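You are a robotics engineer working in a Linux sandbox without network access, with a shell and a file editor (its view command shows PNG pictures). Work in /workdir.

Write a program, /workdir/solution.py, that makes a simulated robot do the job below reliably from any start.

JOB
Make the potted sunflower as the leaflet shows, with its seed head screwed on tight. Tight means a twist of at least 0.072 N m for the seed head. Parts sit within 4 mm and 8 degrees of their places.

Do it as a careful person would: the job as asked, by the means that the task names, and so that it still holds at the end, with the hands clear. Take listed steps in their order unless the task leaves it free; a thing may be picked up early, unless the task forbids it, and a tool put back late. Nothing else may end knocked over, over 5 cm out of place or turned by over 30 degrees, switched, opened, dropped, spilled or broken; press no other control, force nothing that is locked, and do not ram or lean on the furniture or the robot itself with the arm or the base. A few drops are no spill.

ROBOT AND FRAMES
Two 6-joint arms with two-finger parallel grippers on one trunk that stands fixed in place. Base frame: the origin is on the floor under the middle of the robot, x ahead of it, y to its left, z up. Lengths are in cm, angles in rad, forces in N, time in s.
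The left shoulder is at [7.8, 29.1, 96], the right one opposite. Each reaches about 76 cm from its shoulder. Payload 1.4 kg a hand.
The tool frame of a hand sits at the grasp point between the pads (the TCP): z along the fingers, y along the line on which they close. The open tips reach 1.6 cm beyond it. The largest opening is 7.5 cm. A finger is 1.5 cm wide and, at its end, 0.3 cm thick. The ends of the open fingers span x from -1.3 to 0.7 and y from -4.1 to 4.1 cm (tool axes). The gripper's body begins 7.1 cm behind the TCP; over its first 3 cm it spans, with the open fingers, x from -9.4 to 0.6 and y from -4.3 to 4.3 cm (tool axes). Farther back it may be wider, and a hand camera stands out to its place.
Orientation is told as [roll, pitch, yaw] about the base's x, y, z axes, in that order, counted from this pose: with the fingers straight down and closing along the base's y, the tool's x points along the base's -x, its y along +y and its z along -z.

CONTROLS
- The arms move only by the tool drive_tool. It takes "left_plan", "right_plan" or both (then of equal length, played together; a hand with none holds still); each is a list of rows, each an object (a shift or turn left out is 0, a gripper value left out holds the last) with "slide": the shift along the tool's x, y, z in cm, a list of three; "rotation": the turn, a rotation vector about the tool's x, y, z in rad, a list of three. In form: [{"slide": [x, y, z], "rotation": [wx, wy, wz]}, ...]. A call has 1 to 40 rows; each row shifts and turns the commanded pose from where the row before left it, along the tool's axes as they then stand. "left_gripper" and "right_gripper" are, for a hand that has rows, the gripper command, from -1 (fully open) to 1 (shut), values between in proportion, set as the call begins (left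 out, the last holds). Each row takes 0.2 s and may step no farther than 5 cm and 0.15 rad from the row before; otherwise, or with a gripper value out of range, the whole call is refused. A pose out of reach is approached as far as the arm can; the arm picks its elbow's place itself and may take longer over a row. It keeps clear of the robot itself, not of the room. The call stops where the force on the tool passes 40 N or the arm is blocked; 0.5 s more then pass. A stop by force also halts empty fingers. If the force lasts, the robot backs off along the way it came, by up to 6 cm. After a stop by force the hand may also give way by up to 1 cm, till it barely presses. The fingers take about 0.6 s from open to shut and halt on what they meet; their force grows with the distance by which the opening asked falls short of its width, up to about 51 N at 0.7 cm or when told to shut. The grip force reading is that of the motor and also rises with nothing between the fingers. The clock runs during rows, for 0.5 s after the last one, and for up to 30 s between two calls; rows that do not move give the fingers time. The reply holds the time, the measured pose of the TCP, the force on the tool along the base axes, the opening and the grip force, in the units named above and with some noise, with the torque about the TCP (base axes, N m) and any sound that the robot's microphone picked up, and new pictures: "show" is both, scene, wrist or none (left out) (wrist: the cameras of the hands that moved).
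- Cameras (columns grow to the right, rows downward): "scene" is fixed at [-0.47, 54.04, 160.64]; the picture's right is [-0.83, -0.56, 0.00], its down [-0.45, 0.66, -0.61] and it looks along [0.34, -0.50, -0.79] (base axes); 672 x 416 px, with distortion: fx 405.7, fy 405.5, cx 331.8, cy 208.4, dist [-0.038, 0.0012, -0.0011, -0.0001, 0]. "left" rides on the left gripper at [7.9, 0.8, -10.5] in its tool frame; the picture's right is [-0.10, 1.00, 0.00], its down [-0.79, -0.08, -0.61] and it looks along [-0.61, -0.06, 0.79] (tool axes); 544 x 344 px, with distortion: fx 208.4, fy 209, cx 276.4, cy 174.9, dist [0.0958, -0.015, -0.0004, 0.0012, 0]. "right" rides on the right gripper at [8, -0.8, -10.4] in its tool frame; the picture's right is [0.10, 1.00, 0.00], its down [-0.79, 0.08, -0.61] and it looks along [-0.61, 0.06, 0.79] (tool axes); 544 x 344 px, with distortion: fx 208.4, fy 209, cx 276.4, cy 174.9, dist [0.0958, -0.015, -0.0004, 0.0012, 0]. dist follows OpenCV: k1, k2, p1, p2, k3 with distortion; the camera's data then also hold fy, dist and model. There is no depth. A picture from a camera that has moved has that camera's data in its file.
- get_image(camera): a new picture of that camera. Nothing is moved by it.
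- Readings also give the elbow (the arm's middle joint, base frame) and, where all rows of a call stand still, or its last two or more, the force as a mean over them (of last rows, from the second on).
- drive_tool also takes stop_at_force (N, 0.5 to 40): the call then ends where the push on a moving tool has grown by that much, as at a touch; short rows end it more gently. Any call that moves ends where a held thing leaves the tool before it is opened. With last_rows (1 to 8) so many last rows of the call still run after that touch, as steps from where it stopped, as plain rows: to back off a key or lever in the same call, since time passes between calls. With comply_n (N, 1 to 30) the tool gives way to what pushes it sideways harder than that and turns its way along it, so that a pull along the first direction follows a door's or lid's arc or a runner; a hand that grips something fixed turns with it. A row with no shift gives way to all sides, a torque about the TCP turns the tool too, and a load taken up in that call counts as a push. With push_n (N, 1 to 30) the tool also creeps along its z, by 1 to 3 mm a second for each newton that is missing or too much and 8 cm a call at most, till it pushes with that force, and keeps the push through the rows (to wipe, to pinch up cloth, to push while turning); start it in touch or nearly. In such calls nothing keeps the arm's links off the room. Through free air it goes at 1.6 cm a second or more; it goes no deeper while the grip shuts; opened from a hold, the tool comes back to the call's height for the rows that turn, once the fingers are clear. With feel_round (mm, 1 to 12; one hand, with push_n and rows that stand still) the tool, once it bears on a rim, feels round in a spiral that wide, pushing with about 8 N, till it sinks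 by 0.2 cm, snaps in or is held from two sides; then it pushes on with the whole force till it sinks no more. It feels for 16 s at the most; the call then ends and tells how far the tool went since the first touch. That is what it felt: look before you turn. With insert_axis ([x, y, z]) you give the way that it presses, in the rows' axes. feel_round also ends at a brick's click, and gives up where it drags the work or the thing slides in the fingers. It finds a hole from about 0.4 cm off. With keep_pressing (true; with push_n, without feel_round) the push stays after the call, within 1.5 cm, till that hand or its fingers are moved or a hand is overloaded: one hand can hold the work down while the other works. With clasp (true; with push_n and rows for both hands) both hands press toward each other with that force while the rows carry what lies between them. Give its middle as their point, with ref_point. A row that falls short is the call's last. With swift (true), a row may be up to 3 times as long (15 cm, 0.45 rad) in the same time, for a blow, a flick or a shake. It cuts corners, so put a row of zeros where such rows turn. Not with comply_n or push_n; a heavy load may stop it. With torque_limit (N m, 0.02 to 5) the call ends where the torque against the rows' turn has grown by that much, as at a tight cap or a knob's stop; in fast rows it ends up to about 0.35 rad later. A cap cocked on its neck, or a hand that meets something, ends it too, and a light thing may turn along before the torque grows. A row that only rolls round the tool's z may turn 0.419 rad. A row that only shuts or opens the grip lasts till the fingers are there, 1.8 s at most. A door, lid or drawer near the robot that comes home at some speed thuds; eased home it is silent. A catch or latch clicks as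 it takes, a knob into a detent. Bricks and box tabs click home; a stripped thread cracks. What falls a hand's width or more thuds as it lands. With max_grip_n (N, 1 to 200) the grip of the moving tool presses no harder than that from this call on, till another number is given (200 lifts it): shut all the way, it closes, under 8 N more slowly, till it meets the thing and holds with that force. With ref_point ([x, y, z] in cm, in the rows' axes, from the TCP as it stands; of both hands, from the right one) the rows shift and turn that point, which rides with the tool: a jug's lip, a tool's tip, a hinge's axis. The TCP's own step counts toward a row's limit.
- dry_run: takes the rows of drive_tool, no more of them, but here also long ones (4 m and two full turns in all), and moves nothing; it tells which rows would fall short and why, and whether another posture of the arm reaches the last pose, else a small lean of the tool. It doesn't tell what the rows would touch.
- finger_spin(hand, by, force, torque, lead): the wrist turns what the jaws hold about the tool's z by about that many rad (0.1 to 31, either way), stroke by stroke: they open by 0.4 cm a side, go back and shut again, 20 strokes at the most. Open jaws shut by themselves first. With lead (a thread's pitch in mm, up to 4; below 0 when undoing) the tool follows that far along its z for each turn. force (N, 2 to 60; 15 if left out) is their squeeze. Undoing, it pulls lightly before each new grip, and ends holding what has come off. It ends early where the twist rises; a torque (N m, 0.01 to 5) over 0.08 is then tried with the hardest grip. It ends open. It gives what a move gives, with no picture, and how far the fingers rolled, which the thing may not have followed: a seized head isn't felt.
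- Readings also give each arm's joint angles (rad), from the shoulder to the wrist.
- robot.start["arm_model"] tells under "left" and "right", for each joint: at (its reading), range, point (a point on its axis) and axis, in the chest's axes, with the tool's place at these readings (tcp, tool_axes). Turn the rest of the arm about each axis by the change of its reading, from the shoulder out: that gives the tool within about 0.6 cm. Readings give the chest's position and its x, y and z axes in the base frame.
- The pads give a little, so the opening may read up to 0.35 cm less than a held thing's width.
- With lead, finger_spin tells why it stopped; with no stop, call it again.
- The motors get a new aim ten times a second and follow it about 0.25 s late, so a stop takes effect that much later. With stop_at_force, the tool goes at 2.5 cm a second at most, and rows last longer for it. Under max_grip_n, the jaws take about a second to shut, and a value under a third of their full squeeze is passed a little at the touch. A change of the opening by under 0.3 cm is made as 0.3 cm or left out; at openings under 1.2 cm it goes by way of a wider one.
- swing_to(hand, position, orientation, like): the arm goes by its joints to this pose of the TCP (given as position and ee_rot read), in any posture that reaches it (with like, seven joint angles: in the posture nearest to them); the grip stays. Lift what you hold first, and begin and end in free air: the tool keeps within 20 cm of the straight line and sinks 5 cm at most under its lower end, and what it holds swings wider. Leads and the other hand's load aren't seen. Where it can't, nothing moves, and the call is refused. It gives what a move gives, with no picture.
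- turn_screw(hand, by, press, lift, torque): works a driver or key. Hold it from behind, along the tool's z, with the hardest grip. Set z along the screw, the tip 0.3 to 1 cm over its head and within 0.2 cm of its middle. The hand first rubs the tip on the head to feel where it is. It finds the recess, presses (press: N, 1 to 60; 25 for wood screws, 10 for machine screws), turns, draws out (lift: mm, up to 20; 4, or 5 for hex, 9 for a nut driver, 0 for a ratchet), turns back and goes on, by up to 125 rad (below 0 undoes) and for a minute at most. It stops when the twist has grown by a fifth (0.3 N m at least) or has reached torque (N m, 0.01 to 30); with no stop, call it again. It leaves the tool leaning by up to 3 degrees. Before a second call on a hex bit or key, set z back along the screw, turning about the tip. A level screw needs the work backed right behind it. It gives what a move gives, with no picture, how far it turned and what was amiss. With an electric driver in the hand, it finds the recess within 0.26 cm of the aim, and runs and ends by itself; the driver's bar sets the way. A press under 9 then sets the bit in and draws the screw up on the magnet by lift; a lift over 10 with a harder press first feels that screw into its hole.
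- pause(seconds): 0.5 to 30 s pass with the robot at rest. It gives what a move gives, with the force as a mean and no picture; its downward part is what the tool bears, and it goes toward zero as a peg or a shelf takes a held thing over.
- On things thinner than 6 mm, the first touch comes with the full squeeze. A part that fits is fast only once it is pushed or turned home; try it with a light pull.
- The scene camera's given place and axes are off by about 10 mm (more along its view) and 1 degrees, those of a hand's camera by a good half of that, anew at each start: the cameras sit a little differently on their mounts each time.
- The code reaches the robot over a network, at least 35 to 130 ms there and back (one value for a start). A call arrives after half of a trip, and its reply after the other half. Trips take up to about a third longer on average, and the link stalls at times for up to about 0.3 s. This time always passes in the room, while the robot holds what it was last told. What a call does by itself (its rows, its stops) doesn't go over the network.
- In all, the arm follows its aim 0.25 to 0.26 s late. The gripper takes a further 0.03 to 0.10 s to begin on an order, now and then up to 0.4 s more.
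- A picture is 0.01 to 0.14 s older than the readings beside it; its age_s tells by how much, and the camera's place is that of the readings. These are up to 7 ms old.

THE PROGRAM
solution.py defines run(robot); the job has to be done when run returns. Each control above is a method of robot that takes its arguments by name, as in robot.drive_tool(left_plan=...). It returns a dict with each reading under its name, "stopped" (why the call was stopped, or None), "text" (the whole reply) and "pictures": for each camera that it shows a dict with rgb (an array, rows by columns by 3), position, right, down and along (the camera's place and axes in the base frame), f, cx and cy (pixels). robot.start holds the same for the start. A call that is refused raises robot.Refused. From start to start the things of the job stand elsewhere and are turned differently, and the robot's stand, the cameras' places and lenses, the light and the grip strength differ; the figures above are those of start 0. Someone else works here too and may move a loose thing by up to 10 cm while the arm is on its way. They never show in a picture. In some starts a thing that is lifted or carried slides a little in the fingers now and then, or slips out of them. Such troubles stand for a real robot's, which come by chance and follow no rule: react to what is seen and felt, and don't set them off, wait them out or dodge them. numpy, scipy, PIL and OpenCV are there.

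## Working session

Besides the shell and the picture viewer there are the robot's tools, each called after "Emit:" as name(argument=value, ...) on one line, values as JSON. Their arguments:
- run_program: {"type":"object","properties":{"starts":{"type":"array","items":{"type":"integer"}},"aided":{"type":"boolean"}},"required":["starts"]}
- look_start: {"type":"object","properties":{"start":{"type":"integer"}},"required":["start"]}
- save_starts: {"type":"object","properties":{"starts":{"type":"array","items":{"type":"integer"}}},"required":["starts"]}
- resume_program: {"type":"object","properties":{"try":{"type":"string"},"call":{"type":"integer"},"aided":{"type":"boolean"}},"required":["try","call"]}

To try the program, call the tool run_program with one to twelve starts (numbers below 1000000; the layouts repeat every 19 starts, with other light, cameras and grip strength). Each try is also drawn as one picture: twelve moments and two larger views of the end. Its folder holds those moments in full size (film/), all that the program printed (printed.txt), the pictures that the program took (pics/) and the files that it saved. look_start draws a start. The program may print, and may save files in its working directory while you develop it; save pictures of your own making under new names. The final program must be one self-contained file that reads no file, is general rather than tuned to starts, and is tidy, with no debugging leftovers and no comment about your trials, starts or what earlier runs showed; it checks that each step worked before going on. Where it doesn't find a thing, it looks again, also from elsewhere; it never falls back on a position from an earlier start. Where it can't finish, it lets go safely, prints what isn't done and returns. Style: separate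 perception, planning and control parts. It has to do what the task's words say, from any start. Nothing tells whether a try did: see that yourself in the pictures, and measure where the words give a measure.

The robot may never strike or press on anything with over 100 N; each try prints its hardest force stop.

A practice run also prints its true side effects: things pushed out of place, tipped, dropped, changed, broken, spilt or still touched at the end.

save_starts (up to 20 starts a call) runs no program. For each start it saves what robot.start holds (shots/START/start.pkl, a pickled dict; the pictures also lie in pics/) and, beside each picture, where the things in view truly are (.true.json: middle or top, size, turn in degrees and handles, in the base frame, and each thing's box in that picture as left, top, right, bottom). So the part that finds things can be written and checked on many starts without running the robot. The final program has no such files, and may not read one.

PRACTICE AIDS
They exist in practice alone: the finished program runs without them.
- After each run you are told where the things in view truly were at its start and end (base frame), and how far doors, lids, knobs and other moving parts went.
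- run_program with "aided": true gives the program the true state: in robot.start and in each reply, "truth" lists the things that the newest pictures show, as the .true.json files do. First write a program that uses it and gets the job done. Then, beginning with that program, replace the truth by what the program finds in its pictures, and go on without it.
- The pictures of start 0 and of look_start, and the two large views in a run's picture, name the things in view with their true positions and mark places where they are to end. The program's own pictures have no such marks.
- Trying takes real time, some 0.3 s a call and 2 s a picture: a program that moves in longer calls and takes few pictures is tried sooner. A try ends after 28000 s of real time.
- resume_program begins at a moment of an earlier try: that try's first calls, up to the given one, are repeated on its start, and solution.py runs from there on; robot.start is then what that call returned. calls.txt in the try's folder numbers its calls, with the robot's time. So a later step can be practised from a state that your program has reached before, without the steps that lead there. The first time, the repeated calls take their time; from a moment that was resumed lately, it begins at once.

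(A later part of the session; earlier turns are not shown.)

```bash
cd /workdir/dev; cat p6_plan.py
```

```text
# =============================================================================== planning

FINGERTIP = np.array([0.0, 0.0, 1.6])
DRAWN_BACK = frame(origin=[0, 0, -4.5])    # where a hand goes when it has let go
STEM_SEAT = 5.6                            # height of the planted stem's foot over the table
# the parts in the leaflet's order, with the heights of their seats on the stem
SEATS = {STEM: 0.0, LEAVES: STEM_FLANGE, CALYX: STEM_SHOULDER, LARGE_RING: STEM_SHOULDER + 1.2,
         SMALL_RING: STEM_SHOULDER + 2.7, SEED_HEAD: STEM_SHOULDER + 4.2}
THREAD_START = 19.1                        # where the seed head comes to rest before it is turned
STEM_PITCHES, HUB_PITCHES = (0.9, 0.8, 1.0), (0.4, 0.5, 0.6, 0.7, 0.8)  # of a hand that takes a part to its seat
ANY_PITCHES = (-0.7, -0.5, -0.3, -0.1, 0.1, 0.3, 0.5, 0.65, 0.8)
PINCHES = ((1.0, 0.95), (1.0, 0.85), (1.0, 1.05), (0.85, 0.95), (0.85, 1.1), (0.7, 1.1))  # slant, pitch
PLATFORM = (upright([2.0, 0.0, 79.0]), (16.0, 46.0), 0.0, 7.5)
TIP_SPHERES = 8


@dataclass
class Unrest:
    """How far things may have moved since they were last seen, and how far off their edges are sought."""
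    pot: float
    lean: float
    held: float
    camera: float
    reaches: tuple


STILL = Unrest(0.08, 0.008, 0.1, 0.2, (7, 4, 3, 2, 2))
TOUCHED = Unrest(0.08, 0.03, 0.25, 0.5, (16, 11, 7, 4, 3, 2, 2))
MOVED = Unrest(1.0, 0.03, 0.5, 0.5, (30, 22, 16, 11, 7, 4, 3, 2, 2))


def entry_height(kind):
    """The height, in its mate's frame, at which a part first meets its mate."""
    return SOIL_HEIGHT - STEM_SEAT if kind is STEM else STEM_LENGTH


def stands(kind, pose):
    """Whether this is the stem on its foot, which is met from the side; all else is met from above."""
    return kind is STEM and pose[2, 2] > 0.8


def hand_spheres(opening):
    """Spheres (x, y, z, radius) that fill the hand, in the tool frame; the first TIP_SPHERES are its fingertips."""
    finger = np.array([[0.6, 0.15, 1.6, 0.0], [-0.7, 0.15, 1.6, 0.0], [0.0, 0.1, 0.8, 0.6], [-0.8, 0.2, -0.6, 1.3],
                       [-0.4, 0.6, -2.6, 1.2], [-2.8, 0.3, -2.8, 1.4], [-0.7, 1.2, -4.8, 1.6],
                       [-3.8, 0.6, -4.8, 1.6], [-7.4, 1.0, -6.6, 1.8]]) + [0, opening / 2, 0, 0]
    palm = [[x, y, -8.8, 2.2] for x in (-1.3, -4.4, -7.5) for y in (-2.8, 0, 2.8)]
    rest = [[-4.4, 0, -12.5, 3.6], [-4.4, 0, -17, 4.8], [4, 0, -11.5, 1.8], [8, 0, -11.2, 2.1]]
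    return np.vstack([np.hstack([finger, finger * [1, -1, 1, 1]]).reshape(-1, 4), palm, rest])


def sample_points(kind):
    """Some points over a part's surface and along its axis."""
    corners = np.vstack(kind.pieces)
    axis = np.outer(np.linspace(0, STEM_LENGTH if kind is STEM else kind.height, 14), UP)
    return np.vstack([corners[::len(corners) // 29], axis])


def blocks_of(kind, pose):
    """Upright rounded blocks (pose, half sizes, corner radius, height) that hold a thing."""
    if kind is POT:
        return [(pose, (0, 0), 5.0, 6.7), (shifted(pose, 6.7 * UP), (0, 0), 5.72, POT_HEIGHT - 6.7)]
    if kind is STEM:
        return [(pose, (0, 0), 0.8, STEM_SHOULDER), (pose, (0, 0), 0.3, STEM_LENGTH)]
    x, y, z = np.abs(np.vstack(kind.pieces)).max(0)
    return [(pose, (x - y, 0), y, z)] if kind is LEAVES else [(pose, (0, 0), x, z)]


def gaps(spheres, blocks):
    """The least distance from each set of spheres, of shape (..., count, 4), to any block."""
    least = np.inf
    for pose, halves, radius, height in blocks:
        local = apply(inverse(pose), spheres[..., :3])
        side = length(np.maximum(np.abs(local[..., :2]) - halves, 0)) - radius - 1e-3
        end = np.abs(local[..., 2] - height / 2) - height / 2
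        distance = np.hypot(np.maximum(side, 0), np.maximum(end, 0)) + np.minimum(np.maximum(side, end), 0)
        least = np.minimum(least, np.min(distance - spheres[..., 3], -1))
    return least


def grip_frame(kind, heading, pitch):
    """The pose, in a part's own frame, of a hand that grips it from this heading."""
    tool = hand_frame(0.0, heading, pitch)
    lowest_corner = apply(tool, FINGERTIP + [0.6 * np.sign(pitch), 0, 0])
    behind = {STEM: -0.15, SEED_HEAD: 0.25}.get(kind, 0.2) * np.sign(pitch)
    return shifted(tool, kind.grip * UP - behind * level(heading) - lowest_corner)


def fallen_grips(pose, any_way):
    """Poses, in a fallen stem's frame, of a hand that grips its thick part: leaning toward the tip, or any way."""
    down = heading_of(-pose[2, :3])
    leans = [(1.1, 0), (1.2, 0), (1.3, 0)]
    leans += any_way * ([(pitch, 0) for pitch in (1.55, 1.85, 2.1)] + [(pitch, np.pi) for pitch in (1.0, 1.3, 1.6, 1.85)])
    tools = [(hand_frame(0.0, down + aside, pitch, roll), down + aside)
             for (pitch, roll), aside in product(leans, (0.0, -0.25, 0.25))]
    return [shifted(tool, 6 * UP + 0.3 * level(heading) - apply(tool, FINGERTIP)) for tool, heading in tools]


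def backed_off(kind, pose, grip, distance):
    """The hand's pose on its way in to a grip."""
    way = level(yaw_of(pose @ grip)) if stands(kind, pose) else UP
    return shifted(pose @ grip, distance * way)


def pinch_frame(side, height, slant, pitch):
    """The pose, from the pot's foot, of shut fingers whose tips touch it behind its middle, too low to tip it."""
    tool = hand_frame(0.0, -side * slant, pitch, -side * 1.0)
    return shifted(tool, 5.0 * level(side * (1.7 - 0.7 * slant)) + height * UP - apply(tool, FINGERTIP))


def station(arm, reach, azimuth, height, pitch, swivel):
    """The tool pose for a place given from the arm's base; azimuth and swivel count toward the middle."""
    point = arm.base + reach * level(-arm.side * azimuth)
    return hand_frame([*point[:2], height], -arm.side * (azimuth + swivel), pitch)


class Scene:
    """What is known of the things: where they were last seen, and which a hand holds."""

    def __init__(self):
        self.boards = []
        self.fixtures = [PLATFORM, (upright([50.0, 0.0, TABLE - 5]), (80.0, 90.0), 0.0, 5.0)]
        self.seen = {}   # kind: Sighting
        self.held = {}   # arm: (kind, its pose in the tool frame)
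        self.built = []  # the parts that are in their places

    def plant(self, pot, unrest, turned):
        """Guesses for the pot, turned by some angle, and for the parts in it; and who rides on whom."""
        foot, spin = np.r_[self.seen[POT].point[:2], TABLE], turn(UP * turned)
        spread = doubt(unrest.pot, 0.02, 0.002, 0.25 * unrest.pot)
        things, riders = {pot: Sighting(upright(foot, yaw_of(self.seen[POT].pose) + turned), spread)}, []
        for kind in self.built:
            if kind is STEM:
                pose = frame(spin @ self.seen[STEM].pose[:3, :3], foot + STEM_SEAT * UP)
                things[STEM] = Sighting(pose, doubt(0.08, 0.03, unrest.lean, 0.005))
            else:
                on_stem, spread = inverse(self.seen[STEM].pose) @ self.seen[kind].pose, doubt(0.02, 0.04, 0.01, 0.03)
                if unrest is not STILL:
                    on_stem = upright((on_stem[2, 3] if kind is SEED_HEAD else SEATS[kind]) * UP, yaw_of(on_stem))
                    spread = doubt(0.04, 0.1, 0.025, 0.15)
                things[kind] = Sighting(things[STEM].pose @ on_stem, spread)
            riders.append((kind, pot if kind is STEM else STEM))
        return things, riders

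    def in_fingers(self, arm, slack):
        """A guess for what a hand holds: it may slide and turn between the pads, but its axis stays midway."""
        kind, pose = self.held[arm]
        nip = apply(pose, apply(inverse(pose), FINGERTIP / 2)[2] * UP)
        pose = arm.pose @ shifted(pose, [0, -0.035 * arm.side - nip[1], 0])
        across, axis = np.outer(arm.pose[:3, 1], arm.pose[:3, 1]), np.outer(pose[:3, 2], pose[:3, 2])
        spread = block_diag(slack ** 2 * (np.eye(3) - across) + 0.03 ** 2 * across,
                            (0.3 * slack) ** 2 * (np.eye(3) - 0.999 * (kind is STEM) * axis))
        carry = lever(pose[:3, 3] - apply(arm.pose, nip))
        return Sighting(pose, carry @ spread @ carry.T)

    def mate(self, kind):
        """The frame in which a part's seat is given: the stem's, or for the stem that of its seat in the pot."""
        if kind is STEM:
            return upright(self.seen[POT].point + STEM_SEAT * UP, yaw_of(self.seen[POT].pose))
        return self.seen[STEM].pose

    def over_seat(self, kind, pose):
        """How far a part at this pose is above its seat; infinite if it is not on the plant's axis."""
        point = apply(inverse(self.mate(kind)), pose[:3, 3])
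        return point[2] - SEATS[kind] if length(point[:2]) < 0.6 else np.inf

    def on_plant(self, kind, pose):
        return self.over_seat(kind, pose) < entry_height(kind) - SEATS[kind] - 0.15

    def carried(self, arm):
        return arm.pose @ self.held[arm][1]

    def keep_off_leaflet(self):
        """The leaflet leans back from just behind the pot; that room is never entered."""
        pot = self.seen[POT].point
        self.fixtures += [(upright(pot + [19 + 0.33 * height, 0, height]), (10.0, 19.0), 0.0, 4.0)
                          for height in range(0, 24, 4)]

    def may_hold(self, point):
        """Whether a thing of the job may be at this point of the table."""
        return point[0] < 68 and gaps(np.r_[point[:2], TABLE + 3.9, 0.0][None], self.fixtures) > 0

    def at_rest(self, pose):
        """The seed head's pose as it has to lie here: flat, or propped on the edge of a board."""
        middle = apply(pose, SEED_HEAD.height * 0.8 * UP)
        places = [apply(inverse(board), middle)[:2] for board in self.boards]
        beyond = min((board[:3, :2] @ (place - np.clip(place, -BOARD_HALVES, BOARD_HALVES))
                      for board, place in zip(self.boards, places)), key=length)
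        tilt = np.arcsin(BOARD_THICKNESS / (1.55 + length(beyond))) * (0.15 < length(beyond) < 2.1)
        return turned_about(pose, middle, turn(np.cross(UP, unit(beyond)) * tilt) @ turn_onto(pose[:3, 2], UP))

    def board_blocks(self):
        return [(pose, BOARD_HALVES, 0.0, BOARD_THICKNESS) for pose in self.boards]

    def board_corners(self):
        return np.array([apply(pose, BOARD.pieces[0][::2]) for pose in self.boards])

    def thing_blocks(self, ignoring=()):
        return [block for kind, thing in self.seen.items() if kind not in ignoring
                for block in blocks_of(kind, thing.pose)]

    def blocks(self, ignoring=()):
        return self.fixtures + self.board_blocks() + self.thing_blocks(ignoring)


class Planner:
    """Chooses poses and routes that are in reach and clear of the things and of the other arm."""

    def __init__(self, body, scene):
        self.body, self.scene = body, scene
        self.home = {arm: arm.joints_for(station(arm, 21, -0.15, 102, 0.3, 0.0)) for arm in body.arms}

    def spheres(self, arm, q, opening=None, loaded=True):
        """Spheres that fill the arm, the hand and what it holds, at these joint angles."""
        local = hand_spheres(arm.opening if opening is None else opening)
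        if loaded and arm in self.scene.held:
            kind, pose = self.scene.held[arm]
            points = apply(pose, sample_points(kind))
            local = np.vstack([local, np.c_[points, np.full(len(points), 0.4)]])
        pivots = arm.pivots_at(q)
        links = [pivots[..., joint, :] + share * (pivots[..., joint - 1, :] - pivots[..., joint, :])
                 for joint, share in ((4, 0), (3, 0), (3, 0.25), (3, 0.5), (3, 0.75), (2, 0), (2, 0.3))]
        centres = np.concatenate([apply(arm.pose_at(q), local[:, :3]), np.stack(links, -2)], -2)
        radii = np.broadcast_to(np.r_[local[:, 3], [5.5] * len(links)], centres.shape[:-1])
        return np.concatenate([centres, radii[..., None]], -1)

    @staticmethod
    def off_platform(arm, q, opening=None):
        """The hand's distance from the robot's platform as the robot itself reckons it, by its readings."""
        local = hand_spheres(arm.opening if opening is None else opening)
        centres = apply(arm.chain.forward(q), local[:, :3])
        return gaps(np.concatenate([centres, 0 * centres[..., :1] + local[:, 3:]], -1), [PLATFORM])

    def clearance(self, arm, q, ignoring=(), opening=None, other_q=None, loaded=True, tips=1.0):
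        """The arm's least distance from the things and the other arm, for each row of q.

        Where the fingertips are to be steered by sight, their distance counts as tips times as large.
        """
        own = self.spheres(arm, q, opening, loaded)
        other = self.body.other(arm)
        theirs = self.spheres(other, other.q if other_q is None else other_q).reshape(-1, 4)
        apart = (cdist(own[..., :3].reshape(-1, 3), theirs[:, :3]) - theirs[:, 3]).min(1)
        apart = apart.reshape(own.shape[:-1]) - own[..., 3]
        near, far = (gaps(some, self.scene.blocks(ignoring)) for some in np.split(own, [TIP_SPHERES], -2))
        return np.min([tips * near, far, apart.min(-1) - 1.0, self.off_platform(arm, q, opening)], 0)

    def rate(self, arm, poses, ignoring=(), **options):
        """Joint angles for poses, their clearance (below 0 if out of reach) and the joints' spare travel."""
        seed = np.zeros(poses.shape[:-2] + (6,)) + [0, 0.5, 1.4, 1.0, 1.57, 0]
        seed[..., 0] = arm.heading_to(poses[..., :3, 3])
        q, arrived = arm.solve(poses, seed)
        room = np.full(arrived.shape, -9.0)
        if arrived.any():
            room[arrived] = self.clearance(arm, q[arrived], ignoring, **options)
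        spare = (np.minimum(q - arm.chain.low, arm.chain.high - q) - JOINT_MARGIN) * [1, 1, 0.3, 1, 1, 1]
        return q, room, spare.min(-1)

    def route(self, arm, goal, ignoring=()):
        """Waypoints of joint angles to goal: straight there, or by way of poses higher up and farther back."""
        ends = np.array([arm.q, goal])
        tight = np.minimum(self.clearance(arm, ends, ignoring), 2.5)
        tips = arm.pose_at(ends)[:, :3, 3]

        def legs(starts, stops):
            """For each leg: its length, plus a price for coming near things."""
            q = np.linspace(starts, stops, 16, axis=1)
            points = arm.pose_at(q)[..., :3, 3]
            wanted = np.minimum(2.5, np.min(tight + 0.2 * length(points[..., None, :] - tips), -1))
            short = np.max(wanted - self.clearance(arm, q, ignoring), -1).clip(0)
            return length(np.diff(points, axis=1)).sum(-1) + 8 * length(stops - starts) + 40 * short, short

        price, short = legs(ends[:1], ends[1:])
        if short[0] < 0.25:
            return [goal]
        options = [(price[0], short[0], [goal])]
        vias = []
        for q, pose in zip(ends, arm.pose_at(ends)):
            back = -level(arm.heading_to(pose[:3, 3]))
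            shifts = [rise * UP + retreat * back for rise, retreat in
                      ((5, 0), (12, 0), (2, 7), (8, 8), (18, 6), (8, 16), (22, 16), (0, 13))]
            vias.append(arm.solve(np.array([shifted(pose, shift) for shift in shifts]), q)[0])
        first, last = np.vstack([ends[:1], vias[0]]), np.vstack([ends[1:], vias[1]])
        out, home = legs(ends[[0] * len(first)], first), legs(last, ends[[1] * len(last)])
        for i, via in enumerate(first):
            if out[1][i] < 1.5:
                across = legs(np.tile(via, (len(last), 1)), last)
                options += [(out[0][i] + across[0][j] + home[0][j], max(out[1][i], across[1][j], home[1][j]),
                             [via, last[j], goal]) for j in range(len(last))]
        _, short, waypoints = min(options, key=lambda option: option[0])
        if short > 1.8:
            raise Trouble(f"there is no clear way for the {arm.name} arm")
        return waypoints

    def camera_poses(self, arm, point, azimuths, distances, elevations, sides, rises):
        """Tool poses whose camera has point that far to the side of, and above, the middle of its view."""
        poses = []
        for azimuth, distance, elevation, side, rise in product(azimuths, distances, elevations, sides, rises):
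            pose = hand_frame(0.0, azimuth + side, 0.914 - elevation - rise)
            camera = point + distance * (np.sin(elevation) * UP - np.cos(elevation) * level(azimuth))
            poses.append(shifted(pose, camera - apply(pose, inverse(arm.grip)[:3, 3])))
        return np.array(poses)

    def best(self, arm, poses, merits, ignoring=(), least_room=1.0, **options):
        """The joint angles of the pose with the most merit and room, or None."""
        q, room, spare = self.rate(arm, poses, ignoring, **options)
        score = np.where(room > least_room, merits + 0.3 * np.minimum(room, 3) + 2 * np.minimum(spare, 0.15), -np.inf)
        return q[np.argmax(score)] if np.isfinite(score.max()) else None

    def overlook(self, arm, point, distance):
        """Joint angles that look down on point from about this distance, with shut fingers out of the way."""
        azimuths = arm.heading_to(point) + np.linspace(-0.9, 0.9, 7)
        poses = self.camera_poses(arm, point, azimuths, distance * np.array([1, 1.2, 1.5]), (0.6, 0.8, 1.0),
                                  (0,), (-0.35,))
        sight = apply(poses, inverse(arm.grip)[None, :3, 3])[:, 0] - point
        return self.best(arm, poses, 2 * unit(sight)[:, 2] - 3 * length(sight) / distance, least_room=2.0)

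    def watch(self, arm, point, elevation, holder_q):
        """Joint angles from which this arm sees point from the side of the other one, clear of its holder_q."""
        across = unit((self.body.other(arm).camera_at(holder_q[0])[:3, 3] - point) * [1, 1, 0])
        azimuths = arm.heading_to(point) + np.linspace(-0.6, 0.9, 7) * -arm.side
        poses = self.camera_poses(arm, point, azimuths, (16, 18, 21, 25, 30), elevation + np.array([-0.15, 0, 0.15]),
                                  (-0.45, 0.45), (-0.15,))
        sight = apply(poses, inverse(arm.grip)[None, :3, 3])[:, 0] - point
        apart = angle_between(sight * [1, 1, 0], across)
        merits = 4 * np.sin(apart) - 0.2 * length(sight) - 2 * np.abs(np.arcsin(unit(sight)[:, 2]) - elevation)
        return self.best(arm, poses, merits, least_room=2.0, other_q=holder_q, opening=0.0)

    def reach_to(self, points):
        """How far points are from the farther arm."""
        return np.max([length((points - arm.base)[..., :2]) for arm in self.body.arms], 0)

    def work_spot(self):
        """A free place between the boards, not close to the parts, where both arms reach over the top of the stem."""
        scene, pot = self.scene, self.scene.seen[POT].point
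        front = np.sort(scene.board_corners()[..., 0])[:, :2].mean()
        spots = np.vstack([pot, *([x, y, TABLE] for x in np.arange(max(front + 3.5, 34), pot[0] - 2)
                                  for y in pot[1] + np.arange(-12, 13) if abs(y - pot[1]) < pot[0] - x)])
        track = np.linspace(np.tile(pot, (len(spots), 1)), spots, 8, axis=1) + 0.8 * UP
        room = gaps(np.concatenate([track, np.full(track.shape[:2] + (1,), 4.6)], -1)[:, 1:],
                    scene.board_blocks() + scene.thing_blocks([POT, *scene.built]))
        crowding = sum(np.maximum(17 - length(spots - thing.point), 0) for kind, thing in scene.seen.items()
                       if kind not in (POT, *scene.built))
        cost = (np.maximum(self.reach_to(spots), 46) + 0.15 * length(spots - pot) + 0.4 * crowding
                + 1.5 * np.maximum(3 - room, 0))
        cost[1:] += np.where(room[1:] < 0.7, np.inf, 2.0)
        return spots[np.argmin(cost)]

    def pull(self):
        """The shift that brings the pot toward its work spot, and each hand's pinch on it."""
        pot = self.scene.seen[POT].point
        whole = (self.work_spot() - pot) * [1, 1, 0]
        for share in (1.0, 0.75, 0.5):
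            pinches = {}
            for arm, height, (slant, pitch) in product(self.body.arms, (2.8, 3.7), PINCHES):
                pinch = pinch_frame(arm.side, height, slant, pitch)
                track = np.array([shifted(pinch, pot + part * share * whole + [0, arm.side * out, 0])
                                  for part, out in product(np.linspace(0, 1, 5), (0, 2.2))])
                if (arm not in pinches and self.rate(arm, track[:2], [POT], opening=0.0)[1].min() > 0.8
                        and self.rate(arm, track, [POT, *self.scene.built], opening=0.0)[1].min() > 0.8):
                    pinches[arm] = pinch
            if len(pinches) == 2:
                return share * whole, pinches
        return np.zeros(3), {}

    def rate_tracks(self, arm, tracks, ignoring, **options):
        """The merit of each track of tool poses: roomy, far from the joints' ends and straight ahead."""
        _, room, spare = self.rate(arm, tracks, ignoring, tips=8.0, **options)
        room, spare, first = room.min(-1), spare.min(-1), tracks[..., 0, :, :]
        askew = wrap(heading_of(first[..., :3, 1]) - np.pi / 2 - arm.heading_to(first[..., :3, 3]))
        stretch = np.maximum(length(first[..., :2, 3] - arm.base[:2]) - 47, 0)
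        merits = np.minimum(room, 2.2) + 5 * np.minimum(spare, 0.2) - 0.6 * askew ** 2 - 0.02 * stretch ** 2
        return np.where(room > 0.4, merits, -np.inf)

    def seat_track(self, kind):
        """The points over the plant between which a part is carried by hand."""
        heights = [entry_height(kind) + 2, SEATS[kind] + 1.6 * (kind is LEAVES)]
        return apply(self.scene.mate(kind), np.outer(heights, UP))

    def carrying(self, arm, kind, grip):
        """The yaw at which a part held with this grip is best carried to its seat, and its merit."""
        yaws = yaw_of(self.scene.mate(kind)) + np.arange(0, 6.28, np.pi / 2 if kind is STEM else 0.15)
        yaws = yaws[np.cos(yaws + heading_of(grip[:3, 2]) - arm.heading_to(self.scene.seen[POT].point)) > 0]
        tracks = np.array([[upright(point, yaw) @ grip for point in self.seat_track(kind)] for yaw in yaws])
        merits = self.rate_tracks(arm, tracks, [kind, *self.scene.built], loaded=False, opening=3.0)
        return yaws[np.argmax(merits)], merits.max()

    def sweep(self, arm, grip, centre):
        """The yaws, clockwise, through which a hand with this grip can turn a part that stands at centre."""
        yaws = arm.heading_to(centre) - yaw_of(grip) - np.pi + np.arange(0.9, -0.91, -0.1)
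        poses = np.array([upright(centre + UP, yaw) @ grip for yaw in yaws])
        _, room, spare = self.rate(arm, poses, SEATS, loaded=False, opening=6.0,
                                   other_q=self.home[self.body.other(arm)])
        return yaws[(room > 0.5) & (spare > 0.03)]

    def grips(self, kind, pose, any_way=False):
        """All ways (merit, arm, grip) to take a part that is at this pose, the best first."""
        ignoring = [kind] + self.scene.built * self.scene.on_plant(kind, pose)
        pitches, ways = STEM_PITCHES if kind is STEM else ANY_PITCHES if any_way else HUB_PITCHES, []
        for arm in self.body.arms:
            if kind is STEM and not stands(kind, pose):
                grips = fallen_grips(pose, any_way)
                flaws = [3 * abs((pose @ grip)[2, 1]) for grip in grips]
            else:
                headings = arm.heading_to(pose[:3, 3]) - yaw_of(pose) + np.linspace(-1.6, 1.6, 17)
                grips = [grip_frame(kind, heading, pitch) for heading in headings for pitch in pitches]
                flaws = [(0.5 if any_way else 2.0) * abs(pitch - 0.5) + 0.4 * (kind is CALYX) * (1 - np.cos(kind.repeats * heading))
                         for heading in headings for pitch in pitches]
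            tracks = np.array([[pose @ grip, backed_off(kind, pose, grip, 4.5), shifted(pose @ grip, 4 * UP)]
                               for grip in grips])
            merits = self.rate_tracks(arm, tracks, ignoring, opening=2 * kind.radius + 1.4) - flaws
            ways += [(merit, arm, grip) for merit, grip in zip(merits, grips) if np.isfinite(merit)]
        return sorted(ways, key=lambda way: -way[0])

    def way_to_seat(self, kind, pose):
        """The best merit, arm and grip to take a part from this pose to its seat.

        A grip counts for less if it would not serve with the part a little tilted in it.
        """
        best, carrying = (-np.inf, None, None), {}
        for merit, arm, grip in self.grips(kind, pose):
            key = (arm, round(grip[2, 2], 3), round(yaw_of(grip), 3) if kind is STEM else 0)
            if key not in carrying:
                merits = [self.carrying(arm, kind, grip @ frame(turn([0, tilt, 0])))[1] for tilt in (0, -0.08, 0.08)]
                carrying[key] = (merits[0] + max(min(merits), -2.0)) / 2
            if merit + carrying[key] > best[0]:
                best = merit + carrying[key], arm, grip
        return best

    def free_poses(self, arm, kind, pose, flatten=True):
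        """Poses from which a part would lie flat and free on a board, handy for an arm; the best first."""
        scene = self.scene
        flat = frame(turn_onto(pose[:3, 2], unit(pose[:3, 2] * [1, 1, 0]) if kind is STEM else UP) @ pose[:3, :3])
        flat = shifted(flat, 0.8 * UP - 7 * flat[:3, 2]) if kind is STEM else flat
        if kind is not STEM and not flatten:
            flat = frame(pose[:3, :3], -(np.vstack(kind.pieces) @ pose[2, :3]).min() * UP)
        yaws = np.linspace(-1, 1, 7) - heading_of(flat[:3, 2]) if kind is STEM else np.arange(7) * 0.9
        footing = [[0, 0, 1], [0, 0, 13]] if kind is STEM else [[0, 0, 0]]
        places = product(np.arange(-10, 10.1, 2), np.arange(-6, 6.1, 2), [BOARD_THICKNESS])
        poses = []
        for place, board, yaw in product(places, scene.boards, yaws):
            point = apply(board, place)
            pose = upright(point, arm.heading_to(point) + yaw) @ flat
            if np.all(np.abs(apply(inverse(board) @ pose, footing)[:, :2]) < BOARD_HALVES - 1.5):
                poses.append(pose)
        poses = np.array(poses)
        points = apply(poses, sample_points(kind))
        room = gaps(np.concatenate([points, np.zeros(points.shape[:2] + (1,))], -1),
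                    [PLATFORM, *scene.fixtures[2:]] + scene.thing_blocks([kind]))
        reach = length(poses[:, :2, 3] - arm.base[:2])
        merits = np.minimum(room, 3) + 0.1 * np.minimum(room, 12) - 0.02 * (reach - 34) ** 2
        return poses[[k for k in np.argsort(-merits) if room[k] > 0.8]]

    def rate_setting(self, arm, kind, tools):
        """The merit of each tool pose for laying a part down and drawing back."""
        tracks = np.stack([tools, tools @ DRAWN_BACK, frame(origin=5 * UP) @ tools], -3)
        return self.rate_tracks(arm, tracks, [kind], loaded=False, opening=2 * kind.radius + 2)

    def way_down(self, arm):
        """The pose of a hand that lays what it holds flat on a free place, or None."""
        kind, pose = self.scene.held[arm]
        tools = self.free_poses(arm, kind, arm.pose @ pose)[:300] @ inverse(pose)
        merits = self.rate_setting(arm, kind, tools)
        return tools[np.argmax(merits - 0.005 * np.arange(len(tools)))] if np.isfinite(merits).any() else None

    def way_aside(self, kind):
        """The best merit, arm, grip and pose on a board to move a part to, so as to take it to its seat from there."""
        pose, best = self.scene.seen[kind].pose, (-np.inf, None, None, None)
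        ways = self.grips(kind, pose, any_way=True)
        for arm, flatten in product(dict.fromkeys(arm for _, arm, _ in ways), (True, False)):
            taking, _, grips = zip(*[way for way in ways if way[1] is arm][:6])
            poses, tried = self.free_poses(arm, kind, pose, flatten)[:250], []
            merits = np.minimum(taking, self.rate_setting(arm, kind, poses[:, None] @ np.array(grips)))
            for index in np.argsort(0.005 * np.arange(len(poses)) - merits.max(1)):
                point = poses[index, :3, 3]
                if len(tried) < 3 and merits[index].max() > best[0] and all(length(point - at) > 3 for at in tried):
                    tried.append(point)
                    lying = poses[index] if kind is STEM else upright(point, yaw_of(poses[index]))
                    merit = merits[index].max() + min(self.way_to_seat(kind, lying)[0] - 5.5, 0) - 0.3 * (not flatten)
                    if merit > best[0]:
                        best = merit, arm, grips[np.argmax(merits[index])], poses[index]
        return best
```

```bash
cd /workdir/dev; cat p7_hands.py
```

```text
# ========================================================================= guided moves

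SQUEEZE = 25.0  # N


class Hands:
    """Moves of the hands that are planned round the things and steered by sight."""

    def __init__(self, robot):
        self.body, self.scene = Body(robot), Scene()
        self.planner = Planner(self.body, self.scene)
        self.taken_at = {}  # arm: where its fingers took what they hold

    def go(self, arm, q, ignoring=()):
        if q is None:
            raise Trouble(f"the {arm.name} arm has no room where it is needed")
        if not self.body.travel({arm: self.planner.route(arm, q, ignoring)}):
            raise Trouble(f"the {arm.name} arm was stopped on its way")

    def go_to(self, arm, pose):
        q, room, _ = self.planner.rate(arm, pose[None])
        self.go(arm, q[0] if room[0] > -1 else None)

    def rest(self, *arms):
        for arm in arms:
            if np.abs(arm.q - self.planner.home[arm]).max() > 0.06:
                self.go(arm, self.planner.home[arm])
            if arm.opening > 0.2 and arm not in self.scene.held:
                self.body.set_opening({arm: 0.0})
            arm.drift = np.eye(4)

    def watch(self, holder, point, elevation, track=()):
        """Brings the other hand's camera to see point, clear of the holder and of its track of tool poses."""
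        arm = self.body.other(holder)
        holder_q = np.array([holder.q, *(holder.solve(pose)[0] for pose in track)])
        self.go(arm, self.planner.watch(arm, point, elevation, holder_q))

    def fit_plant(self, views, unrest=TOUCHED, pot=POT, newest=None, turned=0.0):
        """Fits the plant, what is held and perhaps a new part's guess (kind, pose in its mate) to the views.

        Gives the Sightings, the cameras' poses and the plant's support in the view where it is least.
        """
        things, riders = self.scene.plant(pot, unrest, turned)
        if newest:
            kind, pose = newest
            things[kind] = Sighting(self.scene.mate(kind) @ pose, doubt(0.1, 1.0, 0.05, 0.005 if kind is STEM else 0.2))
            riders.append((kind, pot if kind is STEM else STEM))
        plant = list(things)
        for arm, (kind, _) in self.scene.held.items():
            things[kind] = self.scene.in_fingers(arm, unrest.held)
            riders.append((kind, views[arm]))
        slack = np.square(unrest.camera) * doubt(1.0, 0.65, 0.022, 0.022)
        found, cameras = measure_together(things, {view: slack for view in views.values()}, unrest.reaches, riders)
        support = min(matched_share([found[kind].outlines[k] for kind in plant]) for k in range(len(views)))
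        found[POT] = found.pop(pot)
        return found, cameras, support

    def adopt(self, found, cameras):
        """Takes over a fit of the plant, and corrects the arms by it."""
        for view, camera in cameras.items():
            view.arm.drift = camera @ inverse(view.camera) @ view.arm.drift
        for arm, (kind, _) in self.scene.held.items():
            self.scene.held[arm] = kind, inverse(arm.pose) @ found.pop(kind).pose
        self.scene.seen.update(found)

    def look_both(self):
        return {arm: self.body.look(arm) for arm in self.body.arms}

    def sight(self, unrest=TOUCHED, pot=POT, views=None):
        """Measures the plant and what is held with both cameras; allows for more where that does not fit."""
        views = views or self.look_both()

        def fit(unrest, turned=0.0):
            found, cameras, support = self.fit_plant(views, unrest, pot, turned=turned)
            return min([support] + [found[kind].support for kind, _ in self.scene.held.values()]), found, cameras

        best = fit(unrest)
        if best[0] < SURE:
            turns = np.linspace(0, np.pi, 8, endpoint=False) if LEAVES in self.scene.built else [0.0]
            wider = max((fit(MOVED, turned) for turned in turns), key=lambda result: result[0])
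            print("  wide", self.body.robot.n, round(best[0], 2), round(wider[0], 2))  # dbg
            best = wider if wider[0] > best[0] + 0.08 else best
        if best[0] < LIKELY:
            raise Trouble("the plant, or what is held, is not where it should be")
        self.adopt(*best[1:])
        return views

    def see_on_plant(self, kind, views, yaw=0.0):
        """Looks for a part on the plant's axis, from its seat up; tells whether it is there."""
        turns = np.arange(0, 2 * np.pi / kind.repeats - 0.1, 0.52) if kind.repeats else [0.0]
        for turned, height in product(turns, np.arange(SEATS[kind], entry_height(kind), 1.2)):
            found, cameras, support = self.fit_plant(views, newest=(kind, upright(height * UP, yaw + turned)))
            if min(support, found[kind].support) > SURE:
                self.adopt(found, cameras)
                return True
        return False

    def observe(self, arm, kind, spread, tilt):
        """Measures a part anew with the camera of the hand that is at it."""
        scene, view, guess = self.scene, self.body.look(arm), self.scene.seen[kind].pose
        if scene.on_plant(kind, guess):
            found, cameras, _ = self.fit_plant({arm: view}, newest=(kind, inverse(scene.mate(kind)) @ guess))
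        else:
            loose = doubt(spread, 0.4, 0.01, 0.001) if stands(kind, guess) else doubt(spread, 0.6 * spread, tilt, 0.1)
            found, cameras = {kind: measure(kind, [view], guess, loose, (16, 11, 7, 4, 3, 2))}, {}
        if found[kind].support < LIKELY:
            raise Trouble(f"the {kind.name} is not where it was")
        self.adopt(found, cameras)
        return found[kind].pose

    def hover(self, arm, point, entry, swing, gap, within, leeway):
        """Makes one move toward holding a carried point, turned by swing, a gap over entry.

        If no move is needed, it gives how far the point has to be dipped to get there.
        """
        body, rise, drift = self.body, point[2] - entry[2], self.body.dip_drift(arm, point)
        miss = (entry - point - drift * rise) * [1, 1, 0]
        print("line", self.body.robot.n, miss[:2], round(rise, 2), turn_vector(swing).round(3))  # dbg
        if length(miss) > 0.5 or length(turn_vector(swing)) > leeway or rise > gap + 1.5:
            target = entry + (UP - drift) * (gap + 0.55 + min(0.3 * length(miss), 0.6) * (rise < gap + 2))
            body.slide(arm, shifted(turned_about(arm.pose, point, swing), target - point), 0.5)
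        elif not 0.2 + 0.5 * length(miss) < rise < gap + 0.5:
            body.dip(arm, point, rise - gap)
        elif length(miss) > within:
            body.trim(arm, point, miss, 0.7 * within)
        else:
            return rise
        return None

    def reach_round(self, arm, kind, grip):
        """Steers the open fingers round a part by sight; the hand follows its tilt where there is room to."""
        body = self.body
        for attempt in range(12):
            pose = self.observe(arm, kind, 0.7, 0.04 if attempt and kind is SEED_HEAD else 0.12)
            goal = pose @ grip
            point, entry = apply(arm.pose, FINGERTIP), apply(goal, FINGERTIP)
            q, arrived = arm.solve(goal)
            if not arrived or self.planner.off_platform(arm, q) < 0.1:
                goal = shifted(arm.pose, entry - point)
            miss = turn(-UP * heading_of(goal[:3, 1])) @ (point - entry)
            room = np.array([0.5, 0.4, 0.6] if stands(kind, pose) else [0.45, 0.8 if kind is STEM else 0.25, 0.22])
            room[2] += 0.2 * (arm.force[2] > 3)
            if np.all(np.abs(miss) < room * (1 + 0.08 * attempt)):
                print("  pick", attempt, miss, arm.force)  # dbg
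                return
            if stands(kind, pose):
                body.slide(arm, backed_off(kind, pose, grip, 1.7 * (length(miss) > 3)), 0.5)
            elif abs(body.dip_drift(arm, point) @ goal[:3, 1]) > 0.35:  # a dip would take a finger across the part
                print("line side", body.robot.n, miss)  # dbg
                body.slide(arm, shifted(goal, 1.6 * (miss[2] > 3 or miss[2] > 0.8 and abs(miss[0]) > 0.4) * UP), 0.5)
            else:
                rise = self.hover(arm, point, entry, goal[:3, :3] @ arm.pose[:3, :3].T, 0.9, 0.15, 0.15)
                if rise:
                    body.dip(arm, point, rise)
        raise Trouble(f"the fingers could not be brought round the {kind.name}")

    def grasp(self, arm, kind, grip):
        """Takes hold of a part."""
        body, scene = self.body, self.scene
        body.set_opening({arm: 3.4 if kind is STEM else 2 * kind.radius + 1.5})
        self.go_to(arm, backed_off(kind, scene.seen[kind].pose, grip, 4.5))
        self.reach_round(arm, kind, grip)
        body.set_opening({arm: 0.0}, SQUEEZE)
        if not (0.6 < arm.opening < 1.8 if kind is STEM else -0.6 < arm.opening - 2 * kind.radius < 0.3):
            raise Trouble(f"the fingers did not close on the {kind.name}")
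        scene.held[arm] = kind, inverse(arm.pose) @ self.observe(arm, kind, 0.3, 0.1)
        print("  corner", turn(-UP * yaw_of(grip)) @ apply(inverse(scene.held[arm][1]), [0.6, 0, 1.6]), arm.opening)  # dbg
        arm.held_width, self.taken_at[arm] = arm.opening, arm.pose
        del scene.seen[kind]

    def let_go(self, arm):
        """Opens the fingers and draws them back along themselves, as far as the arm's reach allows."""
        body, scene = self.body, self.scene
        body.ease(arm)
        if arm in scene.held:
            scene.seen[scene.held[arm][0]] = scene.in_fingers(arm, 0.3)
            del scene.held[arm]
        body.set_opening({arm: min(arm.opening + 1.8, FULL_OPENING)})
        body.drive({arm: arm.solve(between(arm.pose, arm.pose @ DRAWN_BACK, 0.6))[0]})

    def lift(self, arm, height):
        self.body.drive({arm: arm.solve(between(arm.pose, shifted(arm.pose, height * UP), 0.5))[0]})

    def set_down(self, arm, pose):
        """Lowers the hand to this pose and lets go of what it holds."""
        self.go_to(arm, shifted(pose, 5 * UP))
        self.body.slide(arm, pose, 0.4, free=False)
        self.let_go(arm)
        self.rest(arm)

    def put_away(self, arm):
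        """Lays what a hand holds on a free place, or else where it was taken from."""
        pose = self.planner.way_down(arm)
        self.set_down(arm, self.taken_at[arm] if pose is None else pose)

    def place(self, arm, kind, height, twist=0.0):
        """Slides the held part, upright, to this height on its mate's axis."""
        part, mate = self.scene.carried(arm), self.scene.mate(kind)
        swing = turn(UP * twist) @ turn_onto(part[:3, 2], mate[:3, 2])
        goal = shifted(turned_about(arm.pose, part[:3, 3], swing), apply(mate, height * UP) - part[:3, 3])
        self.body.slide(arm, goal, 0.3, free=False)

    def height_of(self, arm, kind):
        """How high the held part is in its mate's frame."""
        return apply(inverse(self.scene.mate(kind)), self.scene.carried(arm)[:3, 3])[2]

    def sunk_in(self, arm, kind, height):
        """Whether the held part has got into, or over, the opening at this height of its mate."""
        point = apply(inverse(self.scene.mate(kind)), self.scene.carried(arm)[:3, 3])
        return length(point[:2]) < 0.5 and point[2] < height - 0.25

    def line_up(self, arm, kind, height, within, offset, twist):
        """Brings the held part over this height on its mate's axis; gives how far over it is, or None if it is in."""
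        for attempt in range(16):
            self.sight(STILL if attempt else TOUCHED, POT_HOLE if kind is STEM else POT)
            part, mate = self.scene.carried(arm), self.scene.mate(kind)
            if self.sunk_in(arm, kind, height):
                return None
            spin = wrap(yaw_of(mate) + twist - yaw_of(part), np.pi / 2) if kind is STEM else 0.0
            rise = self.hover(arm, part[:3, 3], apply(mate, height * UP) + offset,
                              turn(UP * spin) @ turn_onto(part[:3, 2], mate[:3, 2]),
                              0.65, within * (1 + 0.06 * attempt), (0.07 if kind is SEED_HEAD else 0.04) + 0.004 * attempt)
            if rise:
                return rise
        raise Trouble(f"the {kind.name} could not be lined up")

    def enter(self, arm, kind, height, within):
        """Sets the held part into, or over, the opening at this height of its mate, till it has sunk in."""
        for attempt, twist in enumerate((0.0, 0.1, -0.1, 0.23, -0.23, 0.38, -0.38, 0.54, -0.54, 0.7, -0.7)):
            offset = 0.06 * (attempt > 1) * (kind is not STEM) * level(2.4 * attempt) * np.sqrt(attempt)
            rise = self.line_up(arm, kind, height, within, offset, twist)
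            if rise:
                self.body.dip(arm, self.scene.carried(arm)[:3, 3], rise + (0.75 if kind is SEED_HEAD else 0.9))
                self.sight()
            if 0.12 < height - self.height_of(arm, kind) < (0.3 if kind is SEED_HEAD else 0.5):
                self.body.dip(arm, self.scene.carried(arm)[:3, 3], 0.5)
                self.sight()
            print("dip", height, apply(inverse(self.scene.mate(kind)), self.scene.carried(arm)[:3, 3]), arm.force)  # dbg
            if self.sunk_in(arm, kind, height):
                return
            self.body.dip(arm, self.scene.carried(arm)[:3, 3], min(self.height_of(arm, kind) - height, 0) - 0.6)
        raise Trouble(f"the {kind.name} would not go in")

    def swing(self, arm, grip, centre, start, end, free=False):
        """Turns a hand with this grip about the vertical through centre, from one yaw to another."""
        yaws = np.linspace(start, end, int(abs(end - start) / 0.1) + 2)[1:]
        path = arm.joints_for(np.array([upright(centre, yaw) @ grip for yaw in yaws]))
        if not self.body.drive({arm: path}, free):
            raise Trouble(f"the {arm.name} hand was stopped in its turn")
```

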